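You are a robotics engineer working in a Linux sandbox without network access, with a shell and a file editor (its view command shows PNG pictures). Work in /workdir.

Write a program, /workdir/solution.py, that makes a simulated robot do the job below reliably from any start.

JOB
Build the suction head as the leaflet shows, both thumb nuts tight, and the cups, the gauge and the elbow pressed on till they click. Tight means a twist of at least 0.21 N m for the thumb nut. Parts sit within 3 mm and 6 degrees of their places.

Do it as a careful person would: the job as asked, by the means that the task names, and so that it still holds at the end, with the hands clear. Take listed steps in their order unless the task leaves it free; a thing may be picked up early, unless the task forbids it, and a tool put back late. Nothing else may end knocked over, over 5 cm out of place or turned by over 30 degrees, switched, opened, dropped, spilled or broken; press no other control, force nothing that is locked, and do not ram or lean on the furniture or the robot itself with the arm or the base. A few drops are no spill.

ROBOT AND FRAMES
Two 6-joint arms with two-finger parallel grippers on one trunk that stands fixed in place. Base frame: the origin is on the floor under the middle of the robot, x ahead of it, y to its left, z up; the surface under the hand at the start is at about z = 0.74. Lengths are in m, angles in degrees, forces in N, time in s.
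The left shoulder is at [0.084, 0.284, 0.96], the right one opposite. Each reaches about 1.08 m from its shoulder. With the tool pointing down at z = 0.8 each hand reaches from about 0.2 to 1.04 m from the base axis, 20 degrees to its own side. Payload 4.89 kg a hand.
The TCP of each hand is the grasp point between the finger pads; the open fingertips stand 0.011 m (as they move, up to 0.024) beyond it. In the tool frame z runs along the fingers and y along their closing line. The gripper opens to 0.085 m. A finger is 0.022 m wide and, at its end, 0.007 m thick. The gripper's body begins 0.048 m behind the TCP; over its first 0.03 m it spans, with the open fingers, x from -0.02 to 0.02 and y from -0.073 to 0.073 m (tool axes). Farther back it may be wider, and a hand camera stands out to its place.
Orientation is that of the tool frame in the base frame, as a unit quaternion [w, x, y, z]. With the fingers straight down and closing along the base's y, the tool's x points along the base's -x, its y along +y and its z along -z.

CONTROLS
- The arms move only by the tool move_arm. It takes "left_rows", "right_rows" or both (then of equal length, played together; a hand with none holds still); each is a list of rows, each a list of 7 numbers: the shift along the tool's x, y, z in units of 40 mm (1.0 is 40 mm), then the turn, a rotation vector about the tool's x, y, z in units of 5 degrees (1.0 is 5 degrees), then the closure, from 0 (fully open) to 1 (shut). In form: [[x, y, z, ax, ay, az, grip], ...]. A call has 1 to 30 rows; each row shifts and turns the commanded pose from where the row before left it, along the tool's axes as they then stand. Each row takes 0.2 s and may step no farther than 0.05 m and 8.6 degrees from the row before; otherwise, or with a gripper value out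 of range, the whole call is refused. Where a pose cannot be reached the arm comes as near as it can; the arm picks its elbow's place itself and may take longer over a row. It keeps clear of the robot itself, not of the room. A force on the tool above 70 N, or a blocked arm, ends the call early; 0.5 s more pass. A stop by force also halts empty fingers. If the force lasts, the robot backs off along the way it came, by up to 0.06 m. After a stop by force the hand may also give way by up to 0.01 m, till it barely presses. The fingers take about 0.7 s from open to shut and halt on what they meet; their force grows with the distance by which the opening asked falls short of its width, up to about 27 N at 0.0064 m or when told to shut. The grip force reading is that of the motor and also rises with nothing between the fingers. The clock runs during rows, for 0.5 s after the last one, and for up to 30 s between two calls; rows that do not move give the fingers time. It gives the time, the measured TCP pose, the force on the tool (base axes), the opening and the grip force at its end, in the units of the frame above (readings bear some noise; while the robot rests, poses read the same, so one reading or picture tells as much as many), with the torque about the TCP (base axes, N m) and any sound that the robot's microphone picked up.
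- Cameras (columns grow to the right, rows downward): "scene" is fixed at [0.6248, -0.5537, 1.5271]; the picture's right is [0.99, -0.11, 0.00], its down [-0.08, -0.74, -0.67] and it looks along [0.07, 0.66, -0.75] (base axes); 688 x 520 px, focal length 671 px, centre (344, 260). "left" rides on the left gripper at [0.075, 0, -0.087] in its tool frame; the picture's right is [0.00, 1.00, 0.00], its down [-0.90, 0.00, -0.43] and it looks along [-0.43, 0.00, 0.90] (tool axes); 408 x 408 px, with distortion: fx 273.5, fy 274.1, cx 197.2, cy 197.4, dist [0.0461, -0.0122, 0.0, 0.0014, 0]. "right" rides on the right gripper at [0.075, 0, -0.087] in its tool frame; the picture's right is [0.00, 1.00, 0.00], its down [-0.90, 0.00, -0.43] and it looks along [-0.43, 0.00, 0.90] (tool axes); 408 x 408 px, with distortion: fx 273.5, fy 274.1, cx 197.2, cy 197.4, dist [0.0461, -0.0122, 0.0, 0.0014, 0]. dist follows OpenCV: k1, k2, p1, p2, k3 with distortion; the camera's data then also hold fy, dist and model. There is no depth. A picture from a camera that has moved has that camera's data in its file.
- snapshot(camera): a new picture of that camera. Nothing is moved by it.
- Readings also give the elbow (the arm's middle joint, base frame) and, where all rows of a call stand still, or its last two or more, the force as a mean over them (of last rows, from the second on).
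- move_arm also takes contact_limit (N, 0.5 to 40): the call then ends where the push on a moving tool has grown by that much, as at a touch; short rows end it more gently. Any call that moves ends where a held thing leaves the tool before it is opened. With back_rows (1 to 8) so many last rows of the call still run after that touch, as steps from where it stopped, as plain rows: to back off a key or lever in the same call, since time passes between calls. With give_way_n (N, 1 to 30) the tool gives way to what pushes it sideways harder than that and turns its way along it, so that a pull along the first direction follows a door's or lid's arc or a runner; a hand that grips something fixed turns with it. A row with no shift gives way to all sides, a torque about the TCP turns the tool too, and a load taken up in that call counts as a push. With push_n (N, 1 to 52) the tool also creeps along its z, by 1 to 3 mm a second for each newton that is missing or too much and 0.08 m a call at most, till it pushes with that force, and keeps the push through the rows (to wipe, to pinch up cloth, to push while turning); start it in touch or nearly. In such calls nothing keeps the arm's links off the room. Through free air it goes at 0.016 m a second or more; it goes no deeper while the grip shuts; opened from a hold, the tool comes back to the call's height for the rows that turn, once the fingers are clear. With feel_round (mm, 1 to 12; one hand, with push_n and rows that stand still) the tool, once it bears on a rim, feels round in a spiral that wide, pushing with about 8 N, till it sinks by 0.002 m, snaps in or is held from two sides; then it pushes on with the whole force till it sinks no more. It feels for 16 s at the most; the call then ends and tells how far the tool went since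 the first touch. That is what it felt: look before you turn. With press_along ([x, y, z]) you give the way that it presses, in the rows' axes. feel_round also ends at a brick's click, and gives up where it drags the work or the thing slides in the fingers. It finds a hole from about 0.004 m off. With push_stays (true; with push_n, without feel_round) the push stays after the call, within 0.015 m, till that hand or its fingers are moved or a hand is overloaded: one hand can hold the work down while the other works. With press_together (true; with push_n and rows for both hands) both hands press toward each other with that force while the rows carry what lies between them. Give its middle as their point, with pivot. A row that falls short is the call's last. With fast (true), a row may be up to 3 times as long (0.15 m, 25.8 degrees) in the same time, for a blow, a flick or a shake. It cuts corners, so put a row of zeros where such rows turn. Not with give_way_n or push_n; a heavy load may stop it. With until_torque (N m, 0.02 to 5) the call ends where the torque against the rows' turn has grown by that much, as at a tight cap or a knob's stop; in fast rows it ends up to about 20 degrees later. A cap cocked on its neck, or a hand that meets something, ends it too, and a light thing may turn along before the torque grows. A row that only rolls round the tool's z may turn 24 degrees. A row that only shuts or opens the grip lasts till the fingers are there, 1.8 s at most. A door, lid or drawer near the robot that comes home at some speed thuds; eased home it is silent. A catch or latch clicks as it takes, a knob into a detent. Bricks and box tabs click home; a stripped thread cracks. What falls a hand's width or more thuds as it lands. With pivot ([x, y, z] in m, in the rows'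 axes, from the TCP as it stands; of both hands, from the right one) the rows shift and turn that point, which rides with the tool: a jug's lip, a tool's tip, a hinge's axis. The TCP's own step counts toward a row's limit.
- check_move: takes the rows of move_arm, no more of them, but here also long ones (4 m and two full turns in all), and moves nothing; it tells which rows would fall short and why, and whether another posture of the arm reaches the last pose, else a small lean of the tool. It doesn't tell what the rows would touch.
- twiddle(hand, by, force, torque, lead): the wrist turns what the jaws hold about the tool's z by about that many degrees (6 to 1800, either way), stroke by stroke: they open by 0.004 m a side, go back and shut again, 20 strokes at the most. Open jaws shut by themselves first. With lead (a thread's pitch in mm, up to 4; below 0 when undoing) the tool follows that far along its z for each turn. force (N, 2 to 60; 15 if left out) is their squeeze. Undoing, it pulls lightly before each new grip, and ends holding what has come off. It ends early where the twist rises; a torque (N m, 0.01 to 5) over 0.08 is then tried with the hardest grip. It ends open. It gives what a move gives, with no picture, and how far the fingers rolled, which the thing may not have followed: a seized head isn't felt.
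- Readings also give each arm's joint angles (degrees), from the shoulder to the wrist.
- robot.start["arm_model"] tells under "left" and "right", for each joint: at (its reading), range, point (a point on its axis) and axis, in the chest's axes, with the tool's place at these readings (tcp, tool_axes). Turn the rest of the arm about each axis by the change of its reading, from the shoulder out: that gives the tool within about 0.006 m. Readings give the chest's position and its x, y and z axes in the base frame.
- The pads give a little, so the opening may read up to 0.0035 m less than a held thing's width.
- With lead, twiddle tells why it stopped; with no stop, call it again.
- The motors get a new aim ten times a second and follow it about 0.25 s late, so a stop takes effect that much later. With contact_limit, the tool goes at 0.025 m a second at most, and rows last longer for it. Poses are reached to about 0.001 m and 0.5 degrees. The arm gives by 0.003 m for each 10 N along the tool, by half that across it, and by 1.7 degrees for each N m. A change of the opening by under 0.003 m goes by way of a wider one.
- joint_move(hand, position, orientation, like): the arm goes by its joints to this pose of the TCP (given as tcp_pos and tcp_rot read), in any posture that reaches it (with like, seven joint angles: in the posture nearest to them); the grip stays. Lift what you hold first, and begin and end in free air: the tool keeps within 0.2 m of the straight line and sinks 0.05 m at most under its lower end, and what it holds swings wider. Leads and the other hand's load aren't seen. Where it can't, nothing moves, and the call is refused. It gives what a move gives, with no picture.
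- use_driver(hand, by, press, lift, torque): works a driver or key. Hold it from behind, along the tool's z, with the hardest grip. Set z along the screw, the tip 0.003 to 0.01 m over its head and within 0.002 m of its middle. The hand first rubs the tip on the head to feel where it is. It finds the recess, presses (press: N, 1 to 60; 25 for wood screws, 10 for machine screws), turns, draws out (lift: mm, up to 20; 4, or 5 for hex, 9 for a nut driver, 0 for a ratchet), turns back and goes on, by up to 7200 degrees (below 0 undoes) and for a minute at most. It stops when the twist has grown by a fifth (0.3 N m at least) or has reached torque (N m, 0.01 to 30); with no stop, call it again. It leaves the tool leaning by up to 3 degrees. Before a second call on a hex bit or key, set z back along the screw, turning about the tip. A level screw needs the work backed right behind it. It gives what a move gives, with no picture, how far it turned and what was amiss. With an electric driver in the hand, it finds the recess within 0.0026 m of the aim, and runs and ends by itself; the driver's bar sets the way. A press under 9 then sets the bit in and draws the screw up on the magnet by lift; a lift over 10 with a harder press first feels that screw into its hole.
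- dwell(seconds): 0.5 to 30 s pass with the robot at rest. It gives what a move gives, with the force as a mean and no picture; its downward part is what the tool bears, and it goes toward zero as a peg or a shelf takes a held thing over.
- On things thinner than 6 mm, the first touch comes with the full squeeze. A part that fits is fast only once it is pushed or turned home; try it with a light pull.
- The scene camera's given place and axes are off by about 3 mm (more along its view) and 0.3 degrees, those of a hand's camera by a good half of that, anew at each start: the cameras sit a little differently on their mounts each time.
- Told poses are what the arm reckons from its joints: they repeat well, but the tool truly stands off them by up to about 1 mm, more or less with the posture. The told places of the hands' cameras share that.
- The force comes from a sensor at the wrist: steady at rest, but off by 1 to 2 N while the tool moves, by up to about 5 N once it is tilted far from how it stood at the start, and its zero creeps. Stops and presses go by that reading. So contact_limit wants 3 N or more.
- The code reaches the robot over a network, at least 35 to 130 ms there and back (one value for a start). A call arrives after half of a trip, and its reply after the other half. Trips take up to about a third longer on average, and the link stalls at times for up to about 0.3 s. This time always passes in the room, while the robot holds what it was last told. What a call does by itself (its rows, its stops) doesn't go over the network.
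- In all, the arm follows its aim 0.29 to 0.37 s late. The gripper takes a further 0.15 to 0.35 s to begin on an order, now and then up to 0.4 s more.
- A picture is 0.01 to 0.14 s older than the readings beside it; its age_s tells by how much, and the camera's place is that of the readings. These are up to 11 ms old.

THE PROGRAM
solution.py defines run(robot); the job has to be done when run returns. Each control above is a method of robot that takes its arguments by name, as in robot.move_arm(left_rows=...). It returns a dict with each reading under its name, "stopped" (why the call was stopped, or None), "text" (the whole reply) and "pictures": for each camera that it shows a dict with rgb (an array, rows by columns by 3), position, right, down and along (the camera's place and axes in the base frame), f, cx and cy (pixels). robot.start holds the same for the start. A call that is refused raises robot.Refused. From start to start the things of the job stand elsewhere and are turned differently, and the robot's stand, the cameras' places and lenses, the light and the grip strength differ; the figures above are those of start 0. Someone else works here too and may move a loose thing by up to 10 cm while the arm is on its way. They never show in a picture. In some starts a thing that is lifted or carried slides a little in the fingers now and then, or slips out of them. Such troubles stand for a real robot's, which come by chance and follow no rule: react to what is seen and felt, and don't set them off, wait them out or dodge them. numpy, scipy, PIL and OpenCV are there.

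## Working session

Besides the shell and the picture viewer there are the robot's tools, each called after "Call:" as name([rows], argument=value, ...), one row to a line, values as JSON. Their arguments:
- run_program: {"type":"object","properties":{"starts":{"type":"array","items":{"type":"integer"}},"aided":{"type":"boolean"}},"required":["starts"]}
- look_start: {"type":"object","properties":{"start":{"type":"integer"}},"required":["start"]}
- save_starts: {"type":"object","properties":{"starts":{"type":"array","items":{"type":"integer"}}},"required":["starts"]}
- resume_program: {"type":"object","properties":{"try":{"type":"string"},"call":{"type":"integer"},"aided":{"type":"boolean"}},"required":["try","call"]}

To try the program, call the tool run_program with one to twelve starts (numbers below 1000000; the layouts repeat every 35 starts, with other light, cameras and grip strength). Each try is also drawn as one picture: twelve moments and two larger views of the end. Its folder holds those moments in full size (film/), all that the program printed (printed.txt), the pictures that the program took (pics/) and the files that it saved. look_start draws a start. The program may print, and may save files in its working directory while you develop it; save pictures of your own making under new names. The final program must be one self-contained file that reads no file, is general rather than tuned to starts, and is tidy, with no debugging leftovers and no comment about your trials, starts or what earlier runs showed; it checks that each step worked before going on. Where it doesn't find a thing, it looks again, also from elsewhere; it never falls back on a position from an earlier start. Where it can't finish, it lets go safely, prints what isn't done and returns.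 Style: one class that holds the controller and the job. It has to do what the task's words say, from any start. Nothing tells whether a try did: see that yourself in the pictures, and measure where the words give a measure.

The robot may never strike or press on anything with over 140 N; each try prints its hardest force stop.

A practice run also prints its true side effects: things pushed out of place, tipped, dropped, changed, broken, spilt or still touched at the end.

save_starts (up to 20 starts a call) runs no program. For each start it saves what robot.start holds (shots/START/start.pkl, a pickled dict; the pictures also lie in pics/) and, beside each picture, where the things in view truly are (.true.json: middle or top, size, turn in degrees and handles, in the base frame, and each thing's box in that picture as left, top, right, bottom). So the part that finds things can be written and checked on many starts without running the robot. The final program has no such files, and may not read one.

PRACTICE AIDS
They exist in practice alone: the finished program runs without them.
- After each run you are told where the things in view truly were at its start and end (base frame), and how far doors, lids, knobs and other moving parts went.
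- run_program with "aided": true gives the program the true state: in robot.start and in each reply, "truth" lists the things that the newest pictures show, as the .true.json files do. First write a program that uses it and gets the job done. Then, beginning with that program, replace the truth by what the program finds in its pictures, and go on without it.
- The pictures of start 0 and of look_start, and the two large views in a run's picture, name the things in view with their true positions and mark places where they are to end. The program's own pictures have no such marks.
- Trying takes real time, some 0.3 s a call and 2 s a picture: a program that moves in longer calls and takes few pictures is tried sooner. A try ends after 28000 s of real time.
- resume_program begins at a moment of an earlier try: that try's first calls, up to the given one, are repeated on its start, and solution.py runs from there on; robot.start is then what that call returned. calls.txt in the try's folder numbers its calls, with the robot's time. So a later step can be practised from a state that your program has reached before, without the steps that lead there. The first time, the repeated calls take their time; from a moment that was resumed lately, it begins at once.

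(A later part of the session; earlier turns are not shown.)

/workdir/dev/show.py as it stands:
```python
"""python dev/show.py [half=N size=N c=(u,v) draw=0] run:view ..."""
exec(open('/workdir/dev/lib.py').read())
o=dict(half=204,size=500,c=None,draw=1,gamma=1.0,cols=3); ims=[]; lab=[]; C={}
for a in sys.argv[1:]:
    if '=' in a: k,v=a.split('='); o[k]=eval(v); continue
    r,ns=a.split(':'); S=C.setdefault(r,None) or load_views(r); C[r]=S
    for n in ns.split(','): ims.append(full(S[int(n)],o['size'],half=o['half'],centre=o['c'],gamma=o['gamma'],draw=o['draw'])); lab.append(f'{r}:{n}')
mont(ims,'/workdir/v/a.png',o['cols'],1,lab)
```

```bash
cd /workdir && python dev/sum.py 022; for d in runs/022_*; do echo $d $(grep -o "grip [0-9.]*" $d/log.txt | sed -n 10p); grep "tighten" $d/log.txt | head -4 | cut -d' ' -f6- | sed 's/idle.*\(.\{70\}\)$/ ...\1/'; grep "INSPECT" $d/log.txt | tail -2 | cut -d' ' -f5-; grep -c "snap" $d/log.txt; grep -h "heard" $d/log.txt | grep -v "heard: snap'" | cut -c1-200; done
```

```text
022_start36 last: 16elbow | [595 t1083 r1724] END
     5sleeve inspect v53+1 sleeve 0.71 [ 0.4 -0.3 -2.9] @149 
     9nut the nut has been moved @219/v75 
     9nut no nut is where it was last seen @229/v79 
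     10nut feel @364 
     15gauge feel @549 
022_start37 last: 16elbow | [721 t1274 r2139] END
     1stem hold v29 d [-0.    0.05  7.62] [0. 0. 0.] @67 
     7sleeve the sleeve slipped out of the fingers @185/v65 
     7sleeve inspect v77+3 sleeve None None @212 
     7sleeve the sleeve is not on its seat @212/v80 
     10nut the nut slipped out of the fingers @370/v115 x2
022_start40 last: 16elbow | [563 t1016 r1678] END
022_start42 last: 16elbow | [566 t965 r1588] END
     5sleeve inspect v54+1 sleeve 0.67 [-0.4 -0.2 -2.4] @155 
     7sleeve inspect v70+1 sleeve 0.72 [ 0.3 -0.3 -2.2] @210 
022_start49 last: 16elbow | [586 t1014 r1802] END
     3stem hold v40 d [-0.01 -0.05  2.73] [-0. -0.  0.] @107 
     4sleeve the sleeve has been moved @121/v45 
     4sleeve no sleeve is where it was last seen @131/v49 
     16elbow the rack is not where it was @532/v156 
022_start62 last: 16elbow | [571 t1051 r1700] END
     15gauge no gauge is where it was last seen @469/v129 
022_start63 last: 16elbow | [555 t992 r1770] END
022_start64 last: 16elbow | [526 t933 r1670] END
     3stem inspect v42+1 stem 0.67 [ 0.1  0.  -2.1] @113 
     10nut feel @309 
     10nut refit v92 manifold [ 2.55 -4.57] @312 
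     11cup feel @397 
022_start66 last: 16elbow | [541 t974 r1652] END
     1stem feel @77 
     1stem inspect v33+2 stem 0.43 [ 0.  -0.  -1.9] @83 
022_start67 last: 16elbow | [539 t952 r1590] END
     1stem feel @72 
     2stem feel @92 
     16elbow feel @534 
022_start68 last: 16elbow | [519 t904 r1590] END
     2stem feel @90 
022_start69 last: 16elbow | [563 t1033 r1751] END
     4sleeve inspect v47+2 sleeve 0.53 [ 0.2 -0.3 -3. ] @135 
     5sleeve inspect v54+1 sleeve 0.47 [ 0.3  0.2 -2.3] @155 
runs/022_start36 grip 38.8
tighten True  ....02 [0.18, 0.17, 0.18, 0.24, 0.21, 0.16, 0.21, 0.26, 0.26, 0.34, 0.33]
tighten True  ...0.26, 0.24, 0.13, 0.18, 0.15, 0.24, 0.22, 0.19, 0.35, 0.29, 0.3, 0.39]
INSPECT v157+1 gauge 0.52 [ 0.1  0.2 -0.7] True
INSPECT v170+1 elbow 0.64 [-0.  -0.3  1.4] True
6
runs/022_start37 grip 26.9
tighten True  ...0.13, 0.12, 0.08, 0.11, 0.14, 0.16, 0.19, 0.21, 0.22, 0.27, 0.31, 0.3]
tighten True  ..., 0.2, 0.18, 0.19, 0.16, 0.14, 0.09, 0.04, 0.14, 0.22, 0.27, 0.3, 0.3]
INSPECT v202+1 gauge 0.62 [-0.  -0.2  0.6] True
INSPECT v218+1 elbow 0.69 [0.  0.  1.2] True
6
runs/022_start40 grip 44.4
tighten True idle 0.00 [0.12, 0.14, 0.17, 0.17, 0.19, 0.23, 0.24, 0.31, 0.34]
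tighten True idle -0.01 [0.05, 0.12, 0.12, 0.16, 0.23, 0.13, 0.22, 0.25, 0.29, 0.37]
INSPECT v142+1 gauge 0.57 [0.  0.1 0.3] True
INSPECT v155+1 elbow 0.69 [0.  0.1 1.4] True
6
runs/022_start42 grip 34.7
tighten True  ...0.2, 0.23, 0.19, 0.16, 0.07, 0.15, 0.17, 0.28, 0.35, 0.28, 0.37, 0.42]
tighten True idle 0.00 [0.14, 0.12, 0.16, 0.14, 0.17, 0.27, 0.28, 0.23, 0.32, 0.37]
INSPECT v143+1 gauge 0.63 [0.  0.2 0.5] True
INSPECT v154+1 elbow 0.66 [0.  0.1 1.5] True
6
runs/022_start49 grip 33.1
tighten True idle 0.01 [0.16, 0.21, 0.25, 0.27, 0.3, 0.29, 0.37, 0.39]
tighten True  ...0.1, 0.05, 0.09, 0.14, 0.15, 0.19, 0.19, 0.29, 0.24, 0.26, 0.37, 0.36]
INSPECT v150+1 gauge 0.63 [-0.   0.2  0.7] True
INSPECT v176+1 elbow 0.64 [ 0.  -0.   0.5] True
6
runs/022_start62 grip 22.5
tighten True  ...0.25, 0.19, 0.2, 0.15, 0.13, 0.16, 0.09, 0.12, 0.21, 0.28, 0.31, 0.37]
tighten True idle -0.01 [0.1, 0.18, 0.16, 0.2, 0.2, 0.16, 0.22, 0.3, 0.3]
INSPECT v153+1 gauge 0.55 [0.1 0.2 0.1] True
INSPECT v164+1 elbow 0.58 [0.1 0.1 1.5] True
6
runs/022_start63 grip 30.0
tighten True  ...0.17, 0.2, 0.19, 0.17, 0.12, 0.06, 0.14, 0.23, 0.26, 0.25, 0.32, 0.33]
tighten True  ....26, 0.22, 0.21, 0.19, 0.17, 0.14, 0.06, 0.11, 0.18, 0.26, 0.31, 0.35]
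INSPECT v132+1 gauge 0.66 [-0.1  0.3 -0.9] True
INSPECT v147+1 elbow 0.70 [-0.   0.1  0.9] True
6
runs/022_start64 grip 42.9
tighten True idle 0.00 [0.13, 0.14, 0.18, 0.18, 0.21, 0.28, 0.2, 0.32, 0.33]
tighten True  ....02, 0.17, 0.18, 0.16, 0.18, 0.23, 0.26, 0.28, 0.28, 0.27, 0.36, 0.42]
INSPECT v131+1 gauge 0.59 [-0.  -0.1  0.6] True
INSPECT v144+1 elbow 0.66 [0.  0.1 1.4] True
6
runs/022_start66 grip 24.7
tighten True idle -0.02 [0.12, 0.16, 0.15, 0.15, 0.21, 0.22, 0.29, 0.3]
tighten True  ...0.28, 0.2, 0.23, 0.16, 0.19, 0.15, 0.12, 0.08, 0.22, 0.22, 0.31, 0.34]
INSPECT v136+1 gauge 0.43 [-0.   0.4 -1.4] True
INSPECT v149+1 elbow 0.54 [ 0.  -0.   1.4] True
6
runs/022_start67 grip 31.7
tighten True  ... 0.03 [0.16, 0.15, 0.17, 0.2, 0.23, 0.26, 0.23, 0.35, 0.3, 0.37, 0.48]
tighten True  ..., 0.11, 0.18, 0.16, 0.13, 0.2, 0.17, 0.22, 0.22, 0.2, 0.3, 0.33, 0.36]
INSPECT v130+1 gauge 0.60 [ 0.  -0.2  1.1] True
INSPECT v147+1 elbow 0.66 [ 0.  -0.1  1.2] True
6
runs/022_start68 grip 24.0
tighten True  ... 0.06, 0.12, 0.14, 0.2, 0.17, 0.26, 0.24, 0.26, 0.26, 0.28, 0.4, 0.42]
tighten True idle 0.02 [0.15, 0.18, 0.21, 0.22, 0.25, 0.31, 0.31, 0.41, 0.41]
INSPECT v130+1 gauge 0.54 [-0.  -0.  -1.1] True
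INSPECT v141+1 elbow 0.65 [0.2 0.3 1.1] True
6
runs/022_start69 grip 31.9
tighten True  ....13, 0.11, 0.14, 0.18, 0.23, 0.26, 0.27, 0.31, 0.31, 0.32, 0.45, 0.39]
tighten True idle 0.01 [0.11, 0.12, 0.16, 0.2, 0.21, 0.19, 0.24, 0.22, 0.32, 0.35]
INSPECT v138+1 gauge 0.64 [0.  0.1 0.5] True
INSPECT v153+1 elbow 0.68 [-0.  -0.1  1.2] True
6
```

```bash
cd /workdir && cat src/30_finding.py src/40_arms.py
```

```text
# ---------------------------------------------------------------- finding things

def colours(view):
    """Which pixels have the colour of the table, and of each kind of thing."""
    r, g, b = np.moveaxis(view.rgb + 5, -1, 0)
    green = (g > 1.22 * r) & (g > b)
    lit = np.median(g[green]) if green.any() else 128
    orange = (r > 1.45 * g) & (r > 1.8 * b)
    brass = (((r > 1.35 * b) & (g > 1.2 * b)) | ((r > b) & (g > 1.45 * b))) & (r < 1.7 * g)
    blue = (b > 1.25 * g) & (b > 1.5 * r)
    dark = (np.maximum(r, g) < 0.6 * lit) & ~orange & ~blue
    pale = (r > 0.35 * lit) & (g < 1.5 * r) & (r < 1.6 * b)
    return {"table": green, "cup": orange, "stem": brass, "bar": blue, "sleeve": pale,
            "nut": dark | (pale & (g < 1.05 * lit)), "gauge": pale | dark, "elbow": pale | blue}


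def grid(middle, half_x, half_y, step):
    x, y = np.mgrid[-half_x:half_x + step / 2:step, -half_y:half_y + step / 2:step]
    return np.dstack([x, y, 0 * x]) + middle


def ground_height(things, points):
    """The height of the table, or of the board that lies there, under each point."""
    heights = np.full(np.shape(points)[:-1], TABLE)
    for board in (thing for thing in things if thing.kind in BOARDS):
        corner = board.model.bodies[0].max(0)
        over = (abs(carry(inverse(board.pose), points)) < corner)[..., :2].all(-1)
        heights = np.where(over, np.maximum(heights, board.pose[0][2] + corner[2]), heights)
    return heights


def slide_search(model, pose, views, radius, step=2 * MM):
    """The level shift of the pose at which its edges meet the most contrast: (merit, pose)."""
    shifts = grid(np.zeros(3), radius, radius, step).reshape(-1, 3)
    middle, merit, count = carry(pose, model.middle), np.zeros(len(shifts)), 10
    for view in views:
        _, pixels, normals = visible_edges(view, model, pose)
        if len(pixels):
            some = np.s_[::len(pixels) // 60 + 1]
            at = pixels[some] + (project(view, middle + shifts) - project(view, middle))[:, None]
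            across = normals[some] * max(1.2, 0.6 * step * view.lens[0, 0] / length(middle - view.eye))
            a, b = sample(view.rgb, at + across), sample(view.rgb, at - across)
            contrast = ((a - b) ** 2).sum(2)
            merit += (contrast / (contrast + (12 + 0.04 * (a + b).sum(2)) ** 2)).sum(1)
            count += at.shape[1]
    return merit.max() / count, shifted(pose, shifts[merit.argmax()])


def mostly(views, masks, points, least=1):
    """Whether each point falls on the mask in most of the views that tell, and whether any does."""
    pixels = [project(view, points) for view in views]
    seen = np.array([lookup(view.ground, at) > 0 for view, at in zip(views, pixels)])
    hits = np.array([lookup(mask, at) for mask, at in zip(masks, pixels)])
    return (hits & seen).sum(0) >= np.maximum(least, 0.7 * seen.sum(0)), seen.any(0)


def find_table(views):
    """The edges of the table as rows (outward normal, offset)."""
    cells = grid((0.8, 0, TABLE), 0.46, 0.8, 4 * MM)
    green, _ = mostly(views, [view.colours["table"] for view in views], cells)
    labels = cv2.connectedComponents(cv2.medianBlur(np.uint8(green), 5))[1]
    largest = labels == 1 + np.bincount(labels.ravel())[1:].argmax()
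    return ConvexHull(cells[largest][:, :2]).equations


def from_edge(table, points):
    return -(np.asarray(points)[..., :2] @ table[:, :2].T + table[:, 2]).max(-1)


def outline_guess(kind, views):
    """Where on the table a patch of the size of this large thing has bare table round it."""
    step, body = 4 * MM, SHAPES[kind].bodies[0]
    cells = grid((0.8, 0, TABLE + min(body[:, 2].max(), 16 * MM) / 2), 0.46, 0.76, step)
    filled, seen = mostly(views, [~view.colours["table"] for view in views], cells)
    filled, bare = np.float32(filled), np.float32(seen & ~filled)
    low, high, yaws = body.min(0)[:2], body.max(0)[:2], range(0, 180, 3)
    outer_low, outer_high = low - 12 * MM, high + 12 * MM
    if kind == "leaflet":
        high[1] = outer_high[1] = 60 * MM
        yaws = range(-135, -44, 3)
    best, patch = (-1, None), grid(np.zeros(3), 0.24, 0.24, step)
    for yaw in yaws:
        local = (patch @ turn(Z, yaw))[..., :2]
        inside = ((local > low) & (local < high)).all(2)
        border = ((local > outer_low) & (local < outer_high)).all(2) & ~inside
        match = (cv2.filter2D(filled, -1, inside / inside.sum(), borderType=cv2.BORDER_CONSTANT) ** 2
                 * cv2.filter2D(bare, -1, border / border.sum(), borderType=cv2.BORDER_CONSTANT))
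        if match.max() > best[0]:
            x, y, _ = cells.reshape(-1, 3)[match.argmax()]
            best = match.max(), (np.array([x, y, TABLE]), turn(Z, yaw))
    return best[1] if best[0] > 0.3 else None


def nearest_views(views, point, count):
    showing = [view for view in views if in_sight(view, point + 10 * MM * np.r_[EYE, -EYE[:2]]).sum() > 1]
    return sorted(showing, key=lambda view: length(view.eye - point))[:count]


def find_large(kind, views):
    """The pose of the manifold, the rack, the plate or the leaflet, or None."""
    guess, model = outline_guess(kind, views), SHAPES[kind]
    if guess is None:
        return None
    views, found = nearest_views(views, guess[0], 6), []
    for flip in (0,) if kind == "leaflet" else (0, 180):
        tries = [slide_search(model, (guess[0], turn(Z, flip + yaw) @ guess[1]), views, 8 * MM)
                 for yaw in np.arange(-4.5, 5, 1.5)]
        pose = fit_pose(model, max(tries, key=first)[1], views, SLIDING)
        merit = support(model, pose, views)
        if kind == "rack":
            collars = carry(pose, [(x * MM, y * MM, 23 * MM) for x, y in RACK_HOLES])
            merit += np.mean([lookup(view.colours["stem"], project(view, collars)) for view in views])
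        found.append((merit, pose))
    return max(found, key=first)[1]


def settle_bar(pose, views):
    """The bar's pose near this one: level, unless the pictures clearly say otherwise."""
    model = SHAPES["bar"]
    free = fit_pose(model, fit_pose(model, pose, views), views)
    level = fit_pose(model, (free[0], turn(Z, heading(free[1][:, 0]))), views, LEVEL)
    return level if support(model, level, views) > 0.88 * support(model, free, views) else free


def find_bar(views, table):
    """The pose of the bar, from the space that looks blue from all sides, or None."""
    layers = [grid((0.78, 0, TABLE + z * MM), 0.4, 0.7, 6 * MM) for z in range(3, 100, 7)]
    blue = np.concatenate([cells[mostly(views, [view.colours["bar"] for view in views], cells, 2)[0]]
                           for cells in layers])
    blue = blue[from_edge(table, blue) > -0.04]
    if len(blue) < 40:
        return None
    lines = [(a, unit(b - a)) for a, b in np.random.default_rng(0).choice(blue, (200, 2))]
    blue = max((blue[(length(np.cross(blue - a, way)) < 16 * MM) & (length(blue - a) < 0.2)]
                for a, way in lines if way.any()), key=len)
    along = np.linalg.svd(blue - blue.mean(0), full_matrices=False)[2][0]
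    along *= np.sign(along[1]) or 1
    middle = blue.mean(0) + along * np.percentile((blue - blue.mean(0)) @ along, (1, 99)).mean()
    axes = turn_onto(along * [1, 1, 0], along) @ turn(Z, heading(along))
    views = nearest_views(views, middle, 6)
    tries = [slide_search(SHAPES["bar"], (middle + z * MM * Z, axes @ turn(X, roll)), views, 8 * MM)
             for z in range(-11, 6, 4) for roll in range(-90, 90, 30)]
    pose = settle_bar(max(tries, key=first)[1], views) if views else None
    return pose if pose and presence("bar", pose, views) > 0.25 else None


def unexplained(view):
    """Pixels that differ from the table or the board that should show there; shadows do not."""
    odd = np.zeros(view.ground.shape, bool)
    for number in np.unique(view.ground[view.ground > 0]):
        region = view.ground == number
        plain = region & (view.colours["table"] if number == 1 else ~view.colours["cup"])
        for _ in range(2):
            weight = plain.astype(np.float32)
            usual = cv2.blur(view.rgb * weight[..., None], (91, 91)) / (
                cv2.blur(weight, (91, 91))[..., None] + 1e-4) + 1
            shade = (view.rgb * usual).sum(2) / (usual ** 2).sum(2)
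            shade = shade.clip(0.4, 1.25) if number == 1 else shade.clip(0.85, 1.02)
            differs = length(view.rgb - shade[..., None] * usual) > 0.17 * shade * length(usual) + 5
            plain = plain & ~differs
        odd |= region & differs
    odd = cv2.morphologyEx(np.uint8(odd), cv2.MORPH_CLOSE, disc(2))
    _, labels, sizes, _ = cv2.connectedComponentsWithStats(1 - odd, connectivity=4)
    return (odd > 0) | (sizes[labels, cv2.CC_STAT_AREA] < 400)


def resting_poses(kind, place):
    """Each way in which a part can lie with its thickest part over this place on the ground.

    On a board it may also stand in a hole, or lean down from there to the table.
    """
    part, model, rise = PARTS[kind], SHAPES[kind], place[2] - TABLE
    attitudes = [turn(Y, tilt) for tilt in part.tilts]
    if kind == "elbow":
        attitudes += [turn(X, 90), turn(X, -90)]
    for attitude in attitudes:
        heights, erect = [-(model.corners @ attitude[2]).min()], abs(attitude[2, 2]) > 0.99
        if rise > 15 * MM and part.spigot and attitude[2, 2] > 0.99:
            heights.append(-12 * MM)
        elif rise > 0 and (attitude[2, 2] < -0.2 if kind == "stem" else kind == "nut" and not erect):
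            heights = [heights[0] - rise] + heights * (kind == "nut")
        step = 360 if erect and kind != "elbow" else 10 if kind == "stem" else 20
        for yaw, height in itertools.product(range(0, 360, step), heights):
            axes = turn(Z, yaw) @ attitude
            yield place - axes[:, 2] * [1, 1, 0] * part.thickest * MM + height * Z, axes


def place_of(thing, things):
    """The place on the ground under a part's thickest part."""
    x, y, _ = point = carry(thing.pose, PARTS[thing.kind].thickest * MM * Z)
    return np.array([x, y, ground_height(things, point)])


def presence(kind, pose, views):
    """How well edges and colour bear out this part in this pose, as far as it is in sight."""
    model, tinted = SHAPES[kind], []
    for view in views:
        nearer = length(carry(pose, model.middle) - view.eye) < view.depth + 10 * MM
        tinted += list(view.colours[kind][nearer & (silhouette(view, model, pose) > 0)])
    return support(model, pose, views) * min(1, 1.5 * np.sum(tinted) / (len(tinted) + 10))


def likeness(kind, pose, views):
    """How well edges, colour and the bare ground round it agree with this part in this pose.

    On the grey boards, shadows look odd too, and in a glare a nut's top does not.
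    """
    model, counts = SHAPES[kind], np.array([0, 10, 0, 10.0])
    for view in views:
        mask = silhouette(view, model, pose)
        wide = round(1 / length(carry(pose, model.middle) - view.eye)) + 1
        open_ground, tinted = view.ground > 0, view.colours[kind]
        inside = open_ground & (mask > 0)
        rim = open_ground & (cv2.dilate(mask, disc(wide)) > cv2.dilate(mask, disc(2)))
        anyway = np.where((view.ground[inside] > 1) & (kind == "nut"), 0.75, 0.3)
        spill = (tinted & view.odd)[rim] * np.where(view.ground[rim] > 1, 0.5, 1)
        counts += [(tinted[inside] * np.maximum(anyway, view.odd[inside])).sum(),
                   0.8 * inside.sum() + 0.2 * mask.sum(), spill.sum(), rim.sum()]
    return support(model, pose, views) * counts[0] / counts[1] * (1 - counts[2] / counts[3]) ** 2


def identify(place, views):
    """The part, and its pose, that best explains what lies at this place: (likeness, thing)."""
    patch = np.concatenate([grid(place + z * Z, 4 * MM, 4 * MM, 2 * MM) for z in (7 * MM, 30 * MM)])
    views, guesses, found = nearest_views(views, place + 10 * MM * Z, 4), [], [(0, None)]
    for kind in (kind for kind in PARTS if views and kind != "bar"):
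        tinted, odd = np.sum([[lookup(mask & (view.ground > 0), project(view, patch)).sum()
                               for mask in (view.odd & view.colours[kind], view.odd)] for view in views], 0)
        if tinted >= 0.25 * odd and (odd or kind == "nut"):
            tries = [slide_search(SHAPES[kind], pose, views[:3], 8 * MM) for pose in resting_poses(kind, place)]
            tries.sort(key=lambda guess: -guess[0] * np.mean(
                [0.3 + lookup(view.colours[kind], project(view, carry(guess[1], SHAPES[kind].cloud)))
                 for view in views[:3]]))
            guesses += [(kind, pose) for k, (_, pose) in enumerate(tries)
                        if k < 4 or (kind != "elbow" and abs(pose[1][2, 2]) > 0.99)]
    for kind, pose in guesses:
        pose = fit_pose(SHAPES[kind], pose, views, SLIDING, (4, 3, 2, 1.5))
        found.append((likeness(kind, pose, views), thing_at(kind, pose)))
    for _, thing in sorted(found[1:], key=first)[-4:]:
        pose = fit_pose(thing.model, thing.pose, views, ANY_WAY, (6, 6, 5, 5, 4, 4, 3, 3, 2, 2, 1.5))
        raised = carry(pose, thing.model.middle)[2] - middle_of(thing)[2]
        if angle(pose[1][:, 2], thing.pose[1][:, 2]) < 5 and abs(raised) < 3 * MM:
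            pose = fit_pose(thing.model, shifted(pose, -raised * Z), views, freedoms([X, Y], EYE))
        if -2 * MM < carry(pose, thing.model.corners)[:, 2].min() - TABLE < place[2] - TABLE + 6 * MM:
            found.append((0.88 * likeness(thing.kind, pose, views), thing_at(thing.kind, pose)))
    return max(found, key=first)


def overlaps(thing, others):
    """Whether a part would reach into other things, its spigot apart."""
    cloud = thing.model.cloud
    points = carry(thing.pose, cloud[cloud[:, 2] >= 12 * MM * PARTS[thing.kind].spigot])
    inside = [(carry(inverse(other.pose), points) @ planes[:, :3].T + planes[:, 3]).max(1) < -2 * MM
              for other in others for planes in other.model.planes]
    return np.any(inside, axis=0).mean() > 0.1


def beside(views, things):
    """The views with these things drawn in, and with what is left over marked as odd."""
    views = [knowing(view, things) for view in views]
    for view in views:
        view.odd = unexplained(view)
    return views


def find_parts(views, table, middle, half_x, half_y, things, expected=()):
    """The small parts in this area that are not yet among the things."""
    views = beside(views, things)
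    odd, found = [view.odd for view in views], []
    places = [(np.inf, place_of(thing, things), None) for thing in expected]
    cells = grid(middle, half_x + 0.04, half_y + 0.04, 2 * MM)
    cells[..., 2] = ground_height(things, cells)
    on_table = from_edge(table, cells) > -4 * MM
    wanted = on_table & (abs(cells - middle)[..., :2] < (half_x, half_y)).all(2)
    for height, least in ((7 * MM, 1.3), (23 * MM, 2.8)):
        filled, seen = mostly(views, odd, cells + height * Z)
        clutter = cv2.dilate(cv2.erode(np.uint8(filled | ~on_table), disc(18)), disc(19))
        size = cv2.distanceTransform(np.uint8(filled > clutter), cv2.DIST_L2, 5)
        size = (size + cv2.GaussianBlur(size, (0, 0), 1)) / 2
        peaks = wanted & (size >= least) & (size > cv2.dilate(size, disc(1)) - 0.5)
        places += [(s, p, height) for s, p in zip(size[peaks], cells[peaks])]
    tried, doubtful = [np.zeros(3)], []

    def accept(merit, thing):
        if not overlaps(thing, things + found):
            thing.merit = merit
            found.append(thing)
            views[:] = [knowing(view, [thing]) for view in views]

    for _, place, height in sorted(places, key=first, reverse=True):
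        explained = height and not mostly(views, odd, place + height * Z)[0]
        if explained or length(np.array(tried) - place).min() < 10 * MM:
            continue
        tried.append(place)
        merit, thing = identify(place, views)
        if merit > 0.12 and length(place_of(thing, things) - place) > 4 * MM:
            merit, thing = max((merit, thing), identify(place_of(thing, things), views), key=first)
        if merit > 0.42:
            accept(merit, thing)
        elif merit > 0.2:
            doubtful.append((merit, thing))
    for merit, thing in sorted(doubtful, key=first, reverse=True):
        if likeness(thing.kind, thing.pose, nearest_views(views, middle_of(thing), 4)) > 0.18:
            accept(merit, thing)
    return found


# ---------------------------------------------------------------- the arms

SIDES = {"left": 1, "right": -1}
SHOULDERS = {hand: np.array([0.06, 0.42 * side, 0.96]) for hand, side in SIDES.items()}
UPPER_ARM, FOREARM, WRIST_ASIDE, WRIST_LINK, WRIST_TO_TCP = 0.425, 0.392, 0.134, 0.1, 0.242
LONGEST_SPAN, ROLL_LIMIT, WIDE_OPEN = 0.811, 165, 0.085
CAMERA = np.array([0.075, 0, -0.087])


def wrist_of(hand, position, pointing):
    """The wrist's middle, the direction of the link before it, and the normal of the arm's plane."""
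    wrist = position - WRIST_TO_TCP * pointing
    x, y, _ = wrist - SHOULDERS[hand]
    swing = np.arctan2(y, x) + SIDES[hand] * np.arcsin(min(1, WRIST_ASIDE / np.hypot(x, y)))
    normal = np.array([-np.sin(swing), np.cos(swing), 0])
    return wrist, unit(np.cross(pointing, normal)), normal


def tool_pose(hand, position, pointing, roll):
    x = turn(pointing, roll) @ -wrist_of(hand, position, pointing)[1]
    return position, np.array([x, np.cross(pointing, x), pointing]).T


def posture(hand, tool):
    """The reach to spare, the roll of the last joint, and points along wrist and forearm."""
    wrist, outward, normal = wrist_of(hand, tool[0], tool[1][:, 2])
    bend = wrist - WRIST_LINK * outward
    end = bend + SIDES[hand] * WRIST_ASIDE * normal
    span = length(end - SHOULDERS[hand])
    inward = (SHOULDERS[hand] - end) / span
    rise = np.arccos(min(1, (span ** 2 + FOREARM ** 2 - UPPER_ARM ** 2) / (2 * span * FOREARM)))
    to_elbow = turn(normal, np.degrees(rise)) @ inward
    return Record(spare=LONGEST_SPAN - span, roll=-heading(-outward @ tool[1]), inward=inward,
                  links=np.array([wrist, bend, (bend + end) / 2, end, end + 0.1 * to_elbow,
                                  end + 0.2 * to_elbow]))


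def reaches(hand, tool, rise=0.0, margin=0.0):
    """Whether the hand gets to this pose and to the one so much above it."""
    low = posture(hand, tool)
    return abs(low.roll) < ROLL_LIMIT and margin < low.spare < 0.6 and (
        rise == 0 or posture(hand, shifted(tool, rise * Z)).spare > margin)


def in_reach(hand, tool):
    """The pose, drawn toward the shoulder if it lies beyond the arm's reach."""
    arm = posture(hand, tool)
    return shifted(tool, max(0, -arm.spare) * arm.inward * [1.1, 1.1, 0])


def way_between(hand, start, goal, pace=1.0):
    """Poses, a row apart, from one pose to another with the last joint inside its range."""
    rolls = posture(hand, start).roll, posture(hand, goal).roll

    def pose_at(share):
        return in_reach(hand, tool_pose(hand, start[0] + share * (goal[0] - start[0]),
                                        unit(start[1][:, 2] + share * (goal[1][:, 2] - start[1][:, 2])),
                                        rolls[0] + share * (rolls[1] - rolls[0])))

    count = 1
    while count < 200:
        way = [pose_at(k / count) for k in range(1, count)] + [goal]
        excess = max(max(length(b[0] - a[0]) / 0.045, length(turn_vector(a[1].T @ b[1])) / 8)
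                     for a, b in zip([start] + way, way)) / pace
        if excess < 1 and abs(rolls[1] - rolls[0]) < 20 * count:
            return way
        count = max(count + 1, int(count * excess))
    raise RuntimeError("the arm has no smooth way to its pose")


def obstacle_points(things):
    """Points on the things and in the space under them."""
    points = np.concatenate([carry(thing.pose, thing.model.cloud) for thing in things] + [np.zeros((1, 3))])
    points = np.concatenate([points - k * 12 * MM * Z for k in range(5)])
    points = points[points[:, 2] > TABLE + MM]
    points = points[np.argsort(-points[:, 2])]
    cells = (points / [2 * MM, 2 * MM, 6 * MM]).round() @ [1e8, 1e4, 1]
    return points[np.unique(cells, return_index=True)[1]]


def clearance(hand, tool, gap, points, load=None):
    """The least room (at most 30 mm) that hand, load and arm leave to the table and the points."""
    boxes = hand_blocks(gap) * MM
    boxes[4:] += [[-2 * MM], [2 * MM]]
    if load is not None:
        boxes = np.r_[boxes, [[load.min(0), load.max(0)]]]
    lowest = (boxes * tool[1][2]).min(1).sum(1) + tool[0][2]
    if lowest.min() < TABLE + 0.9 * MM:
        return lowest.min() - TABLE - 0.9 * MM
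    points = points[points[:, 2] > lowest.min() - 0.9 * MM]
    links = posture(hand, tool).links
    high = points[points[:, 2] > links[:, 2].min() - 0.1][::3]
    room = min(links[:, 2].min() - TABLE, length(high[:, None] - links).min(initial=1)) - 0.07
    local = carry(inverse(tool), points)
    local = local[((local > boxes[:, 0].min(0) - 0.03) & (local < boxes[:, 1].max(0) + 0.03)).all(1), None]
    return np.maximum(boxes[:, 0] - local, local - boxes[:, 1]).max(2).min(initial=min(room, 0.03))


def viewpoint(hand, point, spot, roll, gap, points, load=None):
    """A free pose near this roll in which the point lies at the spot, or beyond it on its ray."""
    outward = unit((point - SHOULDERS[hand]) * [1, 1, 0])
    options = itertools.product((0, 10, 20, 30, 40, 50), range(-180, 180, 20), (1, 1.2, 1.45, 1.8, 2.3))
    for lean, spin, farther in sorted(options, key=lambda o: o[0] + 0.4 * abs(o[1]) + 70 * o[2]):
        pointing = turn(np.cross(outward, Z), lean) @ -Z
        axes = tool_pose(hand, point, pointing, roll + spin)[1]
        tool = point - axes @ (CAMERA + farther * (np.array(spot) - CAMERA)), axes
        if reaches(hand, tool) and clearance(hand, tool, gap, points, load) > 16 * MM:
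            return tool
    return None
```

```bash
cd /workdir; sed -n '/STEP 16/,$p' runs/022_start49/log.txt | cut -c1-220; sed -n '/STEP 10/,/STEP 11/p' runs/022_start64/log.txt | head -14 | cut -c1-260;  sed -n '/STEP 7/,/STEP 8/p' runs/022_start37/log.txt | cut -c1-260
```

```text
[519 t871 r1525] == STEP 16 elbow
[523 t874 r1530]  examine v153 left elbow(0.55 [ 0.7056 -0.0227  0.7471] tilt90) [-0.7  0.5  0. ] new: []
[523 t874 r1531]  move right cost 6.34 lean 60->30 open 0.043 to rack
[529 t889 r1544]   hold v154 d [ 0.24 -0.11  0.42] [ 0.  0. -0.] sup 0.59 gap 28.8
[529 t889 r1544]   picked pres 0.65 [ 0.7 -0.3 -0.6] grip 33.2
[532 t895 r1551]   hold v155 d [ 0.16 -0.11  0.27] [-0. -0. -0.] sup 0.67 gap 28.8
[532 t895 r1552] TROUBLE v156 pres0.65 RuntimeError: the rack is not where it was ['install', 'advance', 'deliver', 'insert', 'line_up', 'refit']
[553 t917 r1724] SURVEY v168  manifold(1.00 [ 0.5944 -0.1066  0.7745] tilt0)
[555 t949 r1745]   hold v168 d [-0.03  0.07 -0.06] [-0.  0. -0.] sup 0.63 gap 28.3
[555 t949 r1745]   refit v168 rack [ 1.38 -0.25] -0.02 sup 0.63
[557 t951 r1746]   lined [-0.12  0.08 16.32] [-0.08  0.41  0.14]
[558 t954 r1748]   lowered [-0.05 -0.06  2.15] [-1.2, -1.5, 4.4] 
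[565 t966 r1756]   refit v170 rack [-0.27  0.28] -0.04 sup 0.73
[567 t971 r1761]   refit v171 rack [ 0.03 -0.12] 0.03 sup 0.66
[569 t976 r1765]   refit v172 rack [0.14 0.08] -0.03 sup 0.63
[569 t976 r1773]  examine v173 right elbow(0.25 [0.7707 0.0836 0.7635] tilt0) [ 0.  -0.  -2.2] new: []
[569 t976 r1773]  move right cost 0.27 lean 0->0 open 0.029 to seat
[574 t993 r1782]   hold v174 d [-0.12  0.05 -0.  ] [-0. -0. -0.] sup 0.53 gap 14.7
[574 t993 r1782]   picked pres 0.47 [-0.8  0.  -0.7] grip 33.4
[577 t999 r1787]   hold v175 d [ 0.   -0.1  -0.34] [-0.  0.  0.] sup 0.55 gap 14.7
[577 t999 r1788]   refit v175 manifold [ 0.78 -0.11] -0.27 sup 0.63
[579 t1001 r1789]   lined [ 0.3   0.2  16.14] [ 0.23  0.03 -0.15]
[580 t1004 r1792]   lowered [1.28 0.3  0.44] [-0.7, -0.4, 2.9] 
[581 t1006 r1796]    play {'push_n': 12} went [-0.3  0.  -0.7] F [-3.3, -1.8, 12.0] M 0.04  ['heard: snap']
[585 t1011 r1800]   refit v176 manifold [-0.36  0.01] -0.01 sup 0.76
[585 t1011 r1800]  INSPECT v176+1 elbow 0.64 [ 0.  -0.   0.5] True
[586 t1014 r1802] END
[292 t516 r1005] == STEP 10 nut
[297 t527 r1016]  examine v89 right nut(0.58 [ 0.8996 -0.3179  0.7475] tilt0) [-0.1 -0.2  0. ] new: []
[297 t527 r1017]  move right cost 0.01 lean 0->0 open 0.042 to seat
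[302 t534 r1025]   hold v90 d [-0.03  0.06  0.  ] [-0.  0. -0.] sup 0.62 gap 28.1
[302 t534 r1025]   picked pres 0.71 [ 0.1 -0.3 -0.1] grip 43.4
[305 t538 r1032]   hold v91 d [-0.   -0.11  0.07] [-0.  0.  0.] sup 0.59 gap 28.1
[305 t538 r1032]   refit v91 manifold [ 1.6  -1.02] 0.28 sup 0.76
[307 t540 r1035]   lined [ 0.85  0.35 16.13] [ 0.15  0.03 -0.14]
[308 t542 r1038]   lowered [ 0.45  0.45 11.13] [-1.1, 0.7, 0.1] stop
[309 t560 r1088]    play {'push_n': 8, 'feel_round': 4} went [-5.7 -3.1 -5.9] F [-8.0, -9.6, 9.2] M -0.01  []
[312 t564 r1098]   refit v92 manifold [ 2.55 -4.57] 1.37 sup 0.49
[318 t576 r1122]   refit v93 manifold [0.13 0.16] -0.09 sup 0.56
[324 t588 r1143]   refit v94 manifold [0.14 0.06] 0.01 sup 0.57
[330 t601 r1163]   refit v95 manifold [-0.28  0.14] 0.05 sup 0.57
[173 t292 r695] == STEP 7 sleeve
[178 t300 r703]  examine v63 right sleeve(0.62 [ 0.8628 -0.3856  0.752 ] tilt0) [0.3 0.6 0. ] new: []
[178 t300 r703]  move right cost 0.23 lean 0->0 open 0.030 to seat
[183 t309 r709]   hold v64 d [-0.42  0.34 -0.  ] [ 0.  0. -0.] sup 0.51 gap 15.6
[183 t309 r709]   picked pres 0.77 [-0.6 -1.  -0.1] grip 26.8
[185 t314 r713] TROUBLE v65 pres0.77 RuntimeError: the sleeve slipped out of the fingers ['install', 'advance', 'deliver', 'insert', 'line_up', 'travel', 'follow', 'play']
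[206 t331 r759] SURVEY v77 bar:1.00 nut:0.66 gauge:0.57 cup:0.49 nut:0.49 sleeve:0.49/90 cup:0.47/67 elbow:0.46/90 cup:0.45 cup:0.44 manifold(1.00 [0.7657 0.093  0.7745] tilt0)
[208 t352 r771]   refit v77 manifold [-0.26  0.21] -0.07 sup 0.64
[210 t356 r774]   refit v78 manifold [0.17 0.28] 0.03 sup 0.59
[212 t359 r777]   refit v79 manifold [-0.02  0.01] 0.01 sup 0.61
[212 t359 r777]  INSPECT v77+3 sleeve None None False
[212 t359 r777] TROUBLE v80 pres0.11 RuntimeError: the sleeve is not on its seat ['install', 'advance']
[219 t370 r789]  examine v82 right sleeve(0.59 [ 0.8328 -0.2035  0.756 ] tilt90) [0.2 0.  0. ] new: []
[219 t370 r789]  move right cost 5.43 lean 50->40 open 0.030 to table
[224 t380 r801]   hold v83 d [ 1.3   0.19 -1.56] [0. 0. 0.] sup 0.43 gap 15.6
[224 t380 r801]   picked pres 0.65 [ 0.4 -1.   1. ] grip 27.0
[227 t391 r818]   lowered [ 0.03 -0.4   1.69] [1.3, -1.9, -0.6] stop
[233 t398 r829]  examine v86 right sleeve(0.60 [0.6605 0.1596 0.752 ] tilt0) [ 0.4  0.  -1.7] new: []
[233 t398 r829]  move left cost 0.35 lean 0->0 open 0.030 to seat
[240 t415 r848]   hold v87 d [ 0.02 -0.33  0.  ] [ 0. -0. -0.] sup 0.61 gap 16.0
[240 t415 r848]   picked pres 0.79 [ 0.4  0.5 -0.3] grip 26.9
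[243 t419 r854]   hold v88 d [-0.   -0.07  0.13] [-0.  0. -0.] sup 0.61 gap 16.0
[243 t419 r854]   refit v88 manifold [ 0.86 -0.  ] -0.24 sup 0.78
[245 t421 r857]   lined [-0.65 -0.85 59.97] [ 0.19  0.07 -0.1 ]
[247 t429 r872]   lowered [-0.15 -0.65 -0.33] [0.1, 0.0, 0.3] stop
[251 t433 r877]   refit v89 manifold [-0.37 -0.2 ] 0.17 sup 0.70
[251 t433 r877]  INSPECT v89+1 sleeve 0.61 [-0.1 -0.1  0.7] False
[251 t433 r877] == STEP 8 bar
```

```bash
cd /workdir && for d in runs/018_* runs/019_* runs/021_* runs/022_*; do awk -v d=$(basename $d) '/STEP/{st=$7} /lined/{ln=$0} /lowered/{lo=$0} /feel_round/{sub(/^[^]]*\] */,"",lo); x=$0; sub(/.*went/,"",x); print d, st, lo, "|", substr(x,1,95)}' $d/log.txt; done | sed 's/  */ /g' | cut -c1-190
```

```text
018_start35 elbow lowered [ 0.53 -0.01 12.73] [-0.9, 0.7, -0.3] stop | [ -1.5 1.8 -11.9] F [-1.7, 0.0, -0.1] M -0.14 stopped in row 2 (left hand): it sank and bear
018_start38 gauge lowered [ 0.19 -0. 9.14] [0.2, -0.3, -0.2] stop | [ -0.3 -0.4 -10.6] F [-0.2, 0.0, 1.5] M 0.01 stopped in row 2 (left hand): it sank and bears 
018_start43 cup lowered [ 0.03 0.14 10.15] [0.2, 0.0, 0.6] stop | [ 1.2 -4. -10. ] F [-0.4, 0.1, 1.2] M 0.02 stopped in row 2 (left hand): it sank and bears 
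018_start43 cup lowered [ 0.18 -0.24 11.02] [0.3, 0.3, 1.0] stop | [-1.2 4.9 -9.5] F [0.0, -0.6, 1.5] M 0.01 stopped in row 2 (left hand): it sank and bears aga
018_start43 gauge lowered [-0.03 0.26 11.24] [0.2, 0.1, 0.6] stop | [ -1.6 -0.6 -11.5] F [2.7, 0.0, 0.0] M 0.03 stopped in row 2 (left hand): it sank and bears a
018_start44 stem lowered [-0.27 -0.43 10.32] [-0.2, -0.6, -0.2] stop | [ -0.7 0.4 -11.6] F [0.3, 0.0, 0.7] M 0.0 stopped in row 2 (left hand): it sank and bears ag
018_start44 bar lowered [-0.13 -1.27 18.84] [0.2, -0.6, 1.3] stop | [ 0. 1.3 -19. ] F [0.3, -0.5, 1.6] M 0.02 stopped in row 2 (right hand): it sank and bears
018_start44 cup lowered [-0.04 0.43 9.71] [0.5, -0.4, 0.7] stop | [ 2.5 -2.8 -9.2] F [-0.2, -0.6, 0.8] M -0.03 stopped in row 2 (right hand): it sank and bears 
018_start44 cup lowered [ 0.55 -0.41 9.2 ] [0.3, -0.6, 0.7] stop | [-2. -2.1 -9.2] F [0.9, 0.1, 0.6] M -0.03 stopped in row 2 (right hand): it sank and bears ag
018_start45 gauge lowered [ 0.69 -0.14 11.11] [0.7, -0.3, 1.0] stop | [ -0.9 0.4 -11.5] F [1.1, -0.7, 1.0] M -0.01 stopped in row 2 (left hand): it sank and bears
018_start52 gauge lowered [ 0.8 -0.11 10.3 ] [-1.1, -0.6, 0.7] stop | [ -1.9 0.1 -11.2] F [0.2, -0.7, 0.5] M -0.01 stopped in row 2 (left hand): it sank and bears
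018_start53 elbow lowered [ 0.71 0.24 11.02] [0.2, -0.2, 0.8] stop | [ -2.3 -0.2 -11.7] F [0.8, 0.6, 1.6] M 0.01 stopped in row 2 (left hand): it sank and bears a
019_start11 gauge lowered [-0.03 0.05 11.4 ] [-0.2, 0.0, 1.2] stop | [ -0.3 0.1 -11.9] F [-0.2, -0.1, 0.9] M 0.0 stopped in row 2 (left hand): it sank and bears 
019_start44 gauge lowered [-0.08 -0.27 10.4 ] [0.5, 0.4, -0.3] stop | [ 0.5 0. -11.3] F [0.0, 0.3, 0.4] M -0.02 stopped in row 2 (right hand): it sank and bears
019_start44 elbow lowered [ 0.04 0.21 11. ] [-0.1, -1.9, -1.0] stop | [ 0.1 -1.3 -11.7] F [-0.1, -1.3, 0.1] M -0.04 stopped in row 2 (left hand): it sank and bear
019_start59 stem lowered [-0.02 -0.85 13.99] [0.1, 0.7, 1.1] stop | [ 1.6 -0.1 -13. ] F [-0.4, 0.1, 1.7] M -0.05 stopped in row 2 (right hand): it sank and bear
019_start7 stem lowered [ 1.36 0.93 15.98] [1.4, -1.3, -0.6] stop | [ 3. 0. -13.8] F [0.6, 0.5, 0.7] M 0.03 stopped in row 2 (left hand): it sank and bears a
019_start7 elbow lowered [ 0.4 -0.99 9.86] [-0.2, 0.4, 1.4] stop | [ -0.5 -0.3 -10.7] F [1.2, -0.8, 1.9] M -0.01 stopped in row 2 (left hand): it sank and bears
019_start7 bar lowered [ 0.63 0.09 17.76] [1.2, 1.3, -0.3] stop | [ -0.1 0.6 -18.3] F [0.4, 1.4, 1.7] M 0.08 stopped in row 2 (left hand): it sank and bears a
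021_start46 nut lowered [-0.01 0.56 9.5 ] [-0.6, 0.1, 0.0] stop | [-0.5 -1. -3.5] F [0.4, 1.2, 0.9] M 0.0 stopped in row 2 (right hand): it sank and bears agai
021_start46 cup lowered [ 0.38 -0.61 10.59] [-0.1, 0.3, 1.6] stop | [-2.5 1.1 -9.9] F [0.0, -0.1, 1.7] M -0.01 stopped in row 2 (left hand): it sank and bears ag
021_start47 elbow lowered [-0.21 0.27 13.99] [-2.7, -4.0, 2.4] stop | [ 0.2 -3.1 -12. ] F [-2.9, -4.0, 3.3] M -0.2 stopped in row 2 (right hand): it sank and bear
021_start47 elbow lowered [ 0.05 0.15 11.15] [0.0, 0.3, 1.0] stop | [ -1.7 0. -11.7] F [-0.4, 0.3, 1.8] M 0.01 stopped in row 2 (left hand): it sank and bears 
021_start48 elbow lowered [-0.35 -0.15 11.04] [0.6, -0.3, 0.7] stop | [ 0.9 -1.1 -11.6] F [0.6, -0.4, 0.7] M 0.01 stopped in row 2 (left hand): it sank and bears 
021_start50 elbow lowered [-0.78 -0.15 10.5 ] [0.5, -1.4, 0.5] stop | [ 1.9 -0.1 -11.7] F [-0.8, -1.7, 0.9] M 0.0 stopped in row 2 (right hand): it sank and bears
021_start51 stem lowered [ 0.31 -0.6 10.11] [0.2, 0.6, 0.5] stop | [ -2.9 0. -13.3] F [3.7, -3.4, 5.7] M 0.02 []
021_start54 gauge lowered [ 0.18 -0.15 11.34] [0.5, -0.7, -0.3] stop | [ -0.4 0.7 -11.5] F [0.6, -1.6, 0.2] M 0.0 stopped in row 2 (left hand): it sank and bears a
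021_start58 gauge lowered [ 0.24 -0.05 12.27] [-0.2, 0.1, 1.1] stop | [ -2.6 -0.2 -11.5] F [0.6, -0.2, 2.0] M 0.02 stopped in row 2 (right hand): it sank and bears
021_start58 elbow lowered [-0.43 0.13 12.7 ] [0.9, 0.2, 0.8] stop | [ -6.1 -2.7 -12. ] F [7.8, -6.3, 7.4] M -0.07 []
021_start59 nut lowered [ 0.56 0.15 11.74] [-0.4, -0.1, 0.5] stop | [-0.7 0. -4.3] F [0.1, 1.7, 1.6] M 0.04 stopped in row 2 (left hand): it sank and bears agai
021_start59 elbow lowered [ 0.47 -0.48 9.05] [0.8, -0.4, -1.8] stop | [ 0.9 -0.1 -9.9] F [-0.7, 0.0, 1.2] M 0.03 stopped in row 2 (left hand): it sank and bears aga
021_start61 stem lowered [ 0.18 -0.35 10.38] [-0.3, -0.8, 1.3] stop | [ -3.1 -2.7 -13.1] F [-3.2, 1.2, 11.6] M 0.0 []
021_start61 gauge lowered [ 0.3 0.68 11.84] [-0.9, 0.5, 0.4] stop | [ -0.3 -0.3 -11.8] F [-0.4, 1.2, 0.6] M 0.0 stopped in row 2 (right hand): it sank and bears 
021_start76 gauge lowered [-0.67 0.37 10.1 ] [-0.4, 1.3, 1.5] stop | [ 0.8 0.1 -10.4] F [1.2, -0.4, 0.8] M 0.0 stopped in row 2 (left hand): it sank and bears a
022_start36 nut lowered [-0.07 0.34 12.39] [-0.4, 2.3, -0.2] stop | [-0.4 0.2 -4.3] F [-1.1, 0.9, -0.5] M 0.0 stopped in row 2 (right hand): it sank and bears ag
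022_start36 gauge lowered [-0.9 0.16 10.36] [-0.6, 0.3, 1.6] stop | [ 0.4 0. -10.4] F [1.6, -0.6, 1.4] M 0.03 stopped in row 2 (left hand): it sank and bears 
022_start64 nut lowered [ 0.45 0.45 11.13] [-1.1, 0.7, 0.1] stop | [-5.7 -3.1 -5.9] F [-8.0, -9.6, 9.2] M -0.01 []
022_start64 cup lowered [0.01 0.34 7.12] [-1.2, 0.4, -0.4] stop | [-1. 0.2 -7. ] F [-0.8, 0.0, 0.6] M 0.0 stopped in row 2 (right hand): it sank and bears aga
022_start66 stem lowered [ 0.44 -0.26 10.42] [0.4, 0.1, 0.5] stop | [ -4.6 -0.5 -12.7] F [10.7, -3.0, 7.7] M 0.02 []
022_start67 stem lowered [ 0.27 0.22 10.43] [-0.1, 0.3, -0.1] stop | [ -2.9 -2.2 -13.1] F [-0.8, -0.8, 8.3] M 0.03 []
022_start67 stem lowered [ 0.09 -0.55 10.33] [-0.8, 0.7, 0.0] stop | [ -3. -0.5 -12.9] F [5.8, 1.2, 5.8] M 0.03 []
022_start67 elbow lowered [-0.1 0.02 10.77] [0.1, 0.2, 1.8] stop | [ 1.2 0. -11.8] F [0.1, 0.3, 1.4] M 0.03 stopped in row 2 (left hand): it sank and bears a
022_start68 stem lowered [ 0.77 0.2 10.25] [0.5, -0.2, 0.5] stop | [ -5.1 -2.6 -14.4] F [4.6, 4.3, 8.1] M 0.02 []
```

```bash
cd /workdir && python dev/show.py size=400 cols=4 022_start49:155,168,170,171
```

```text
(no output)
```

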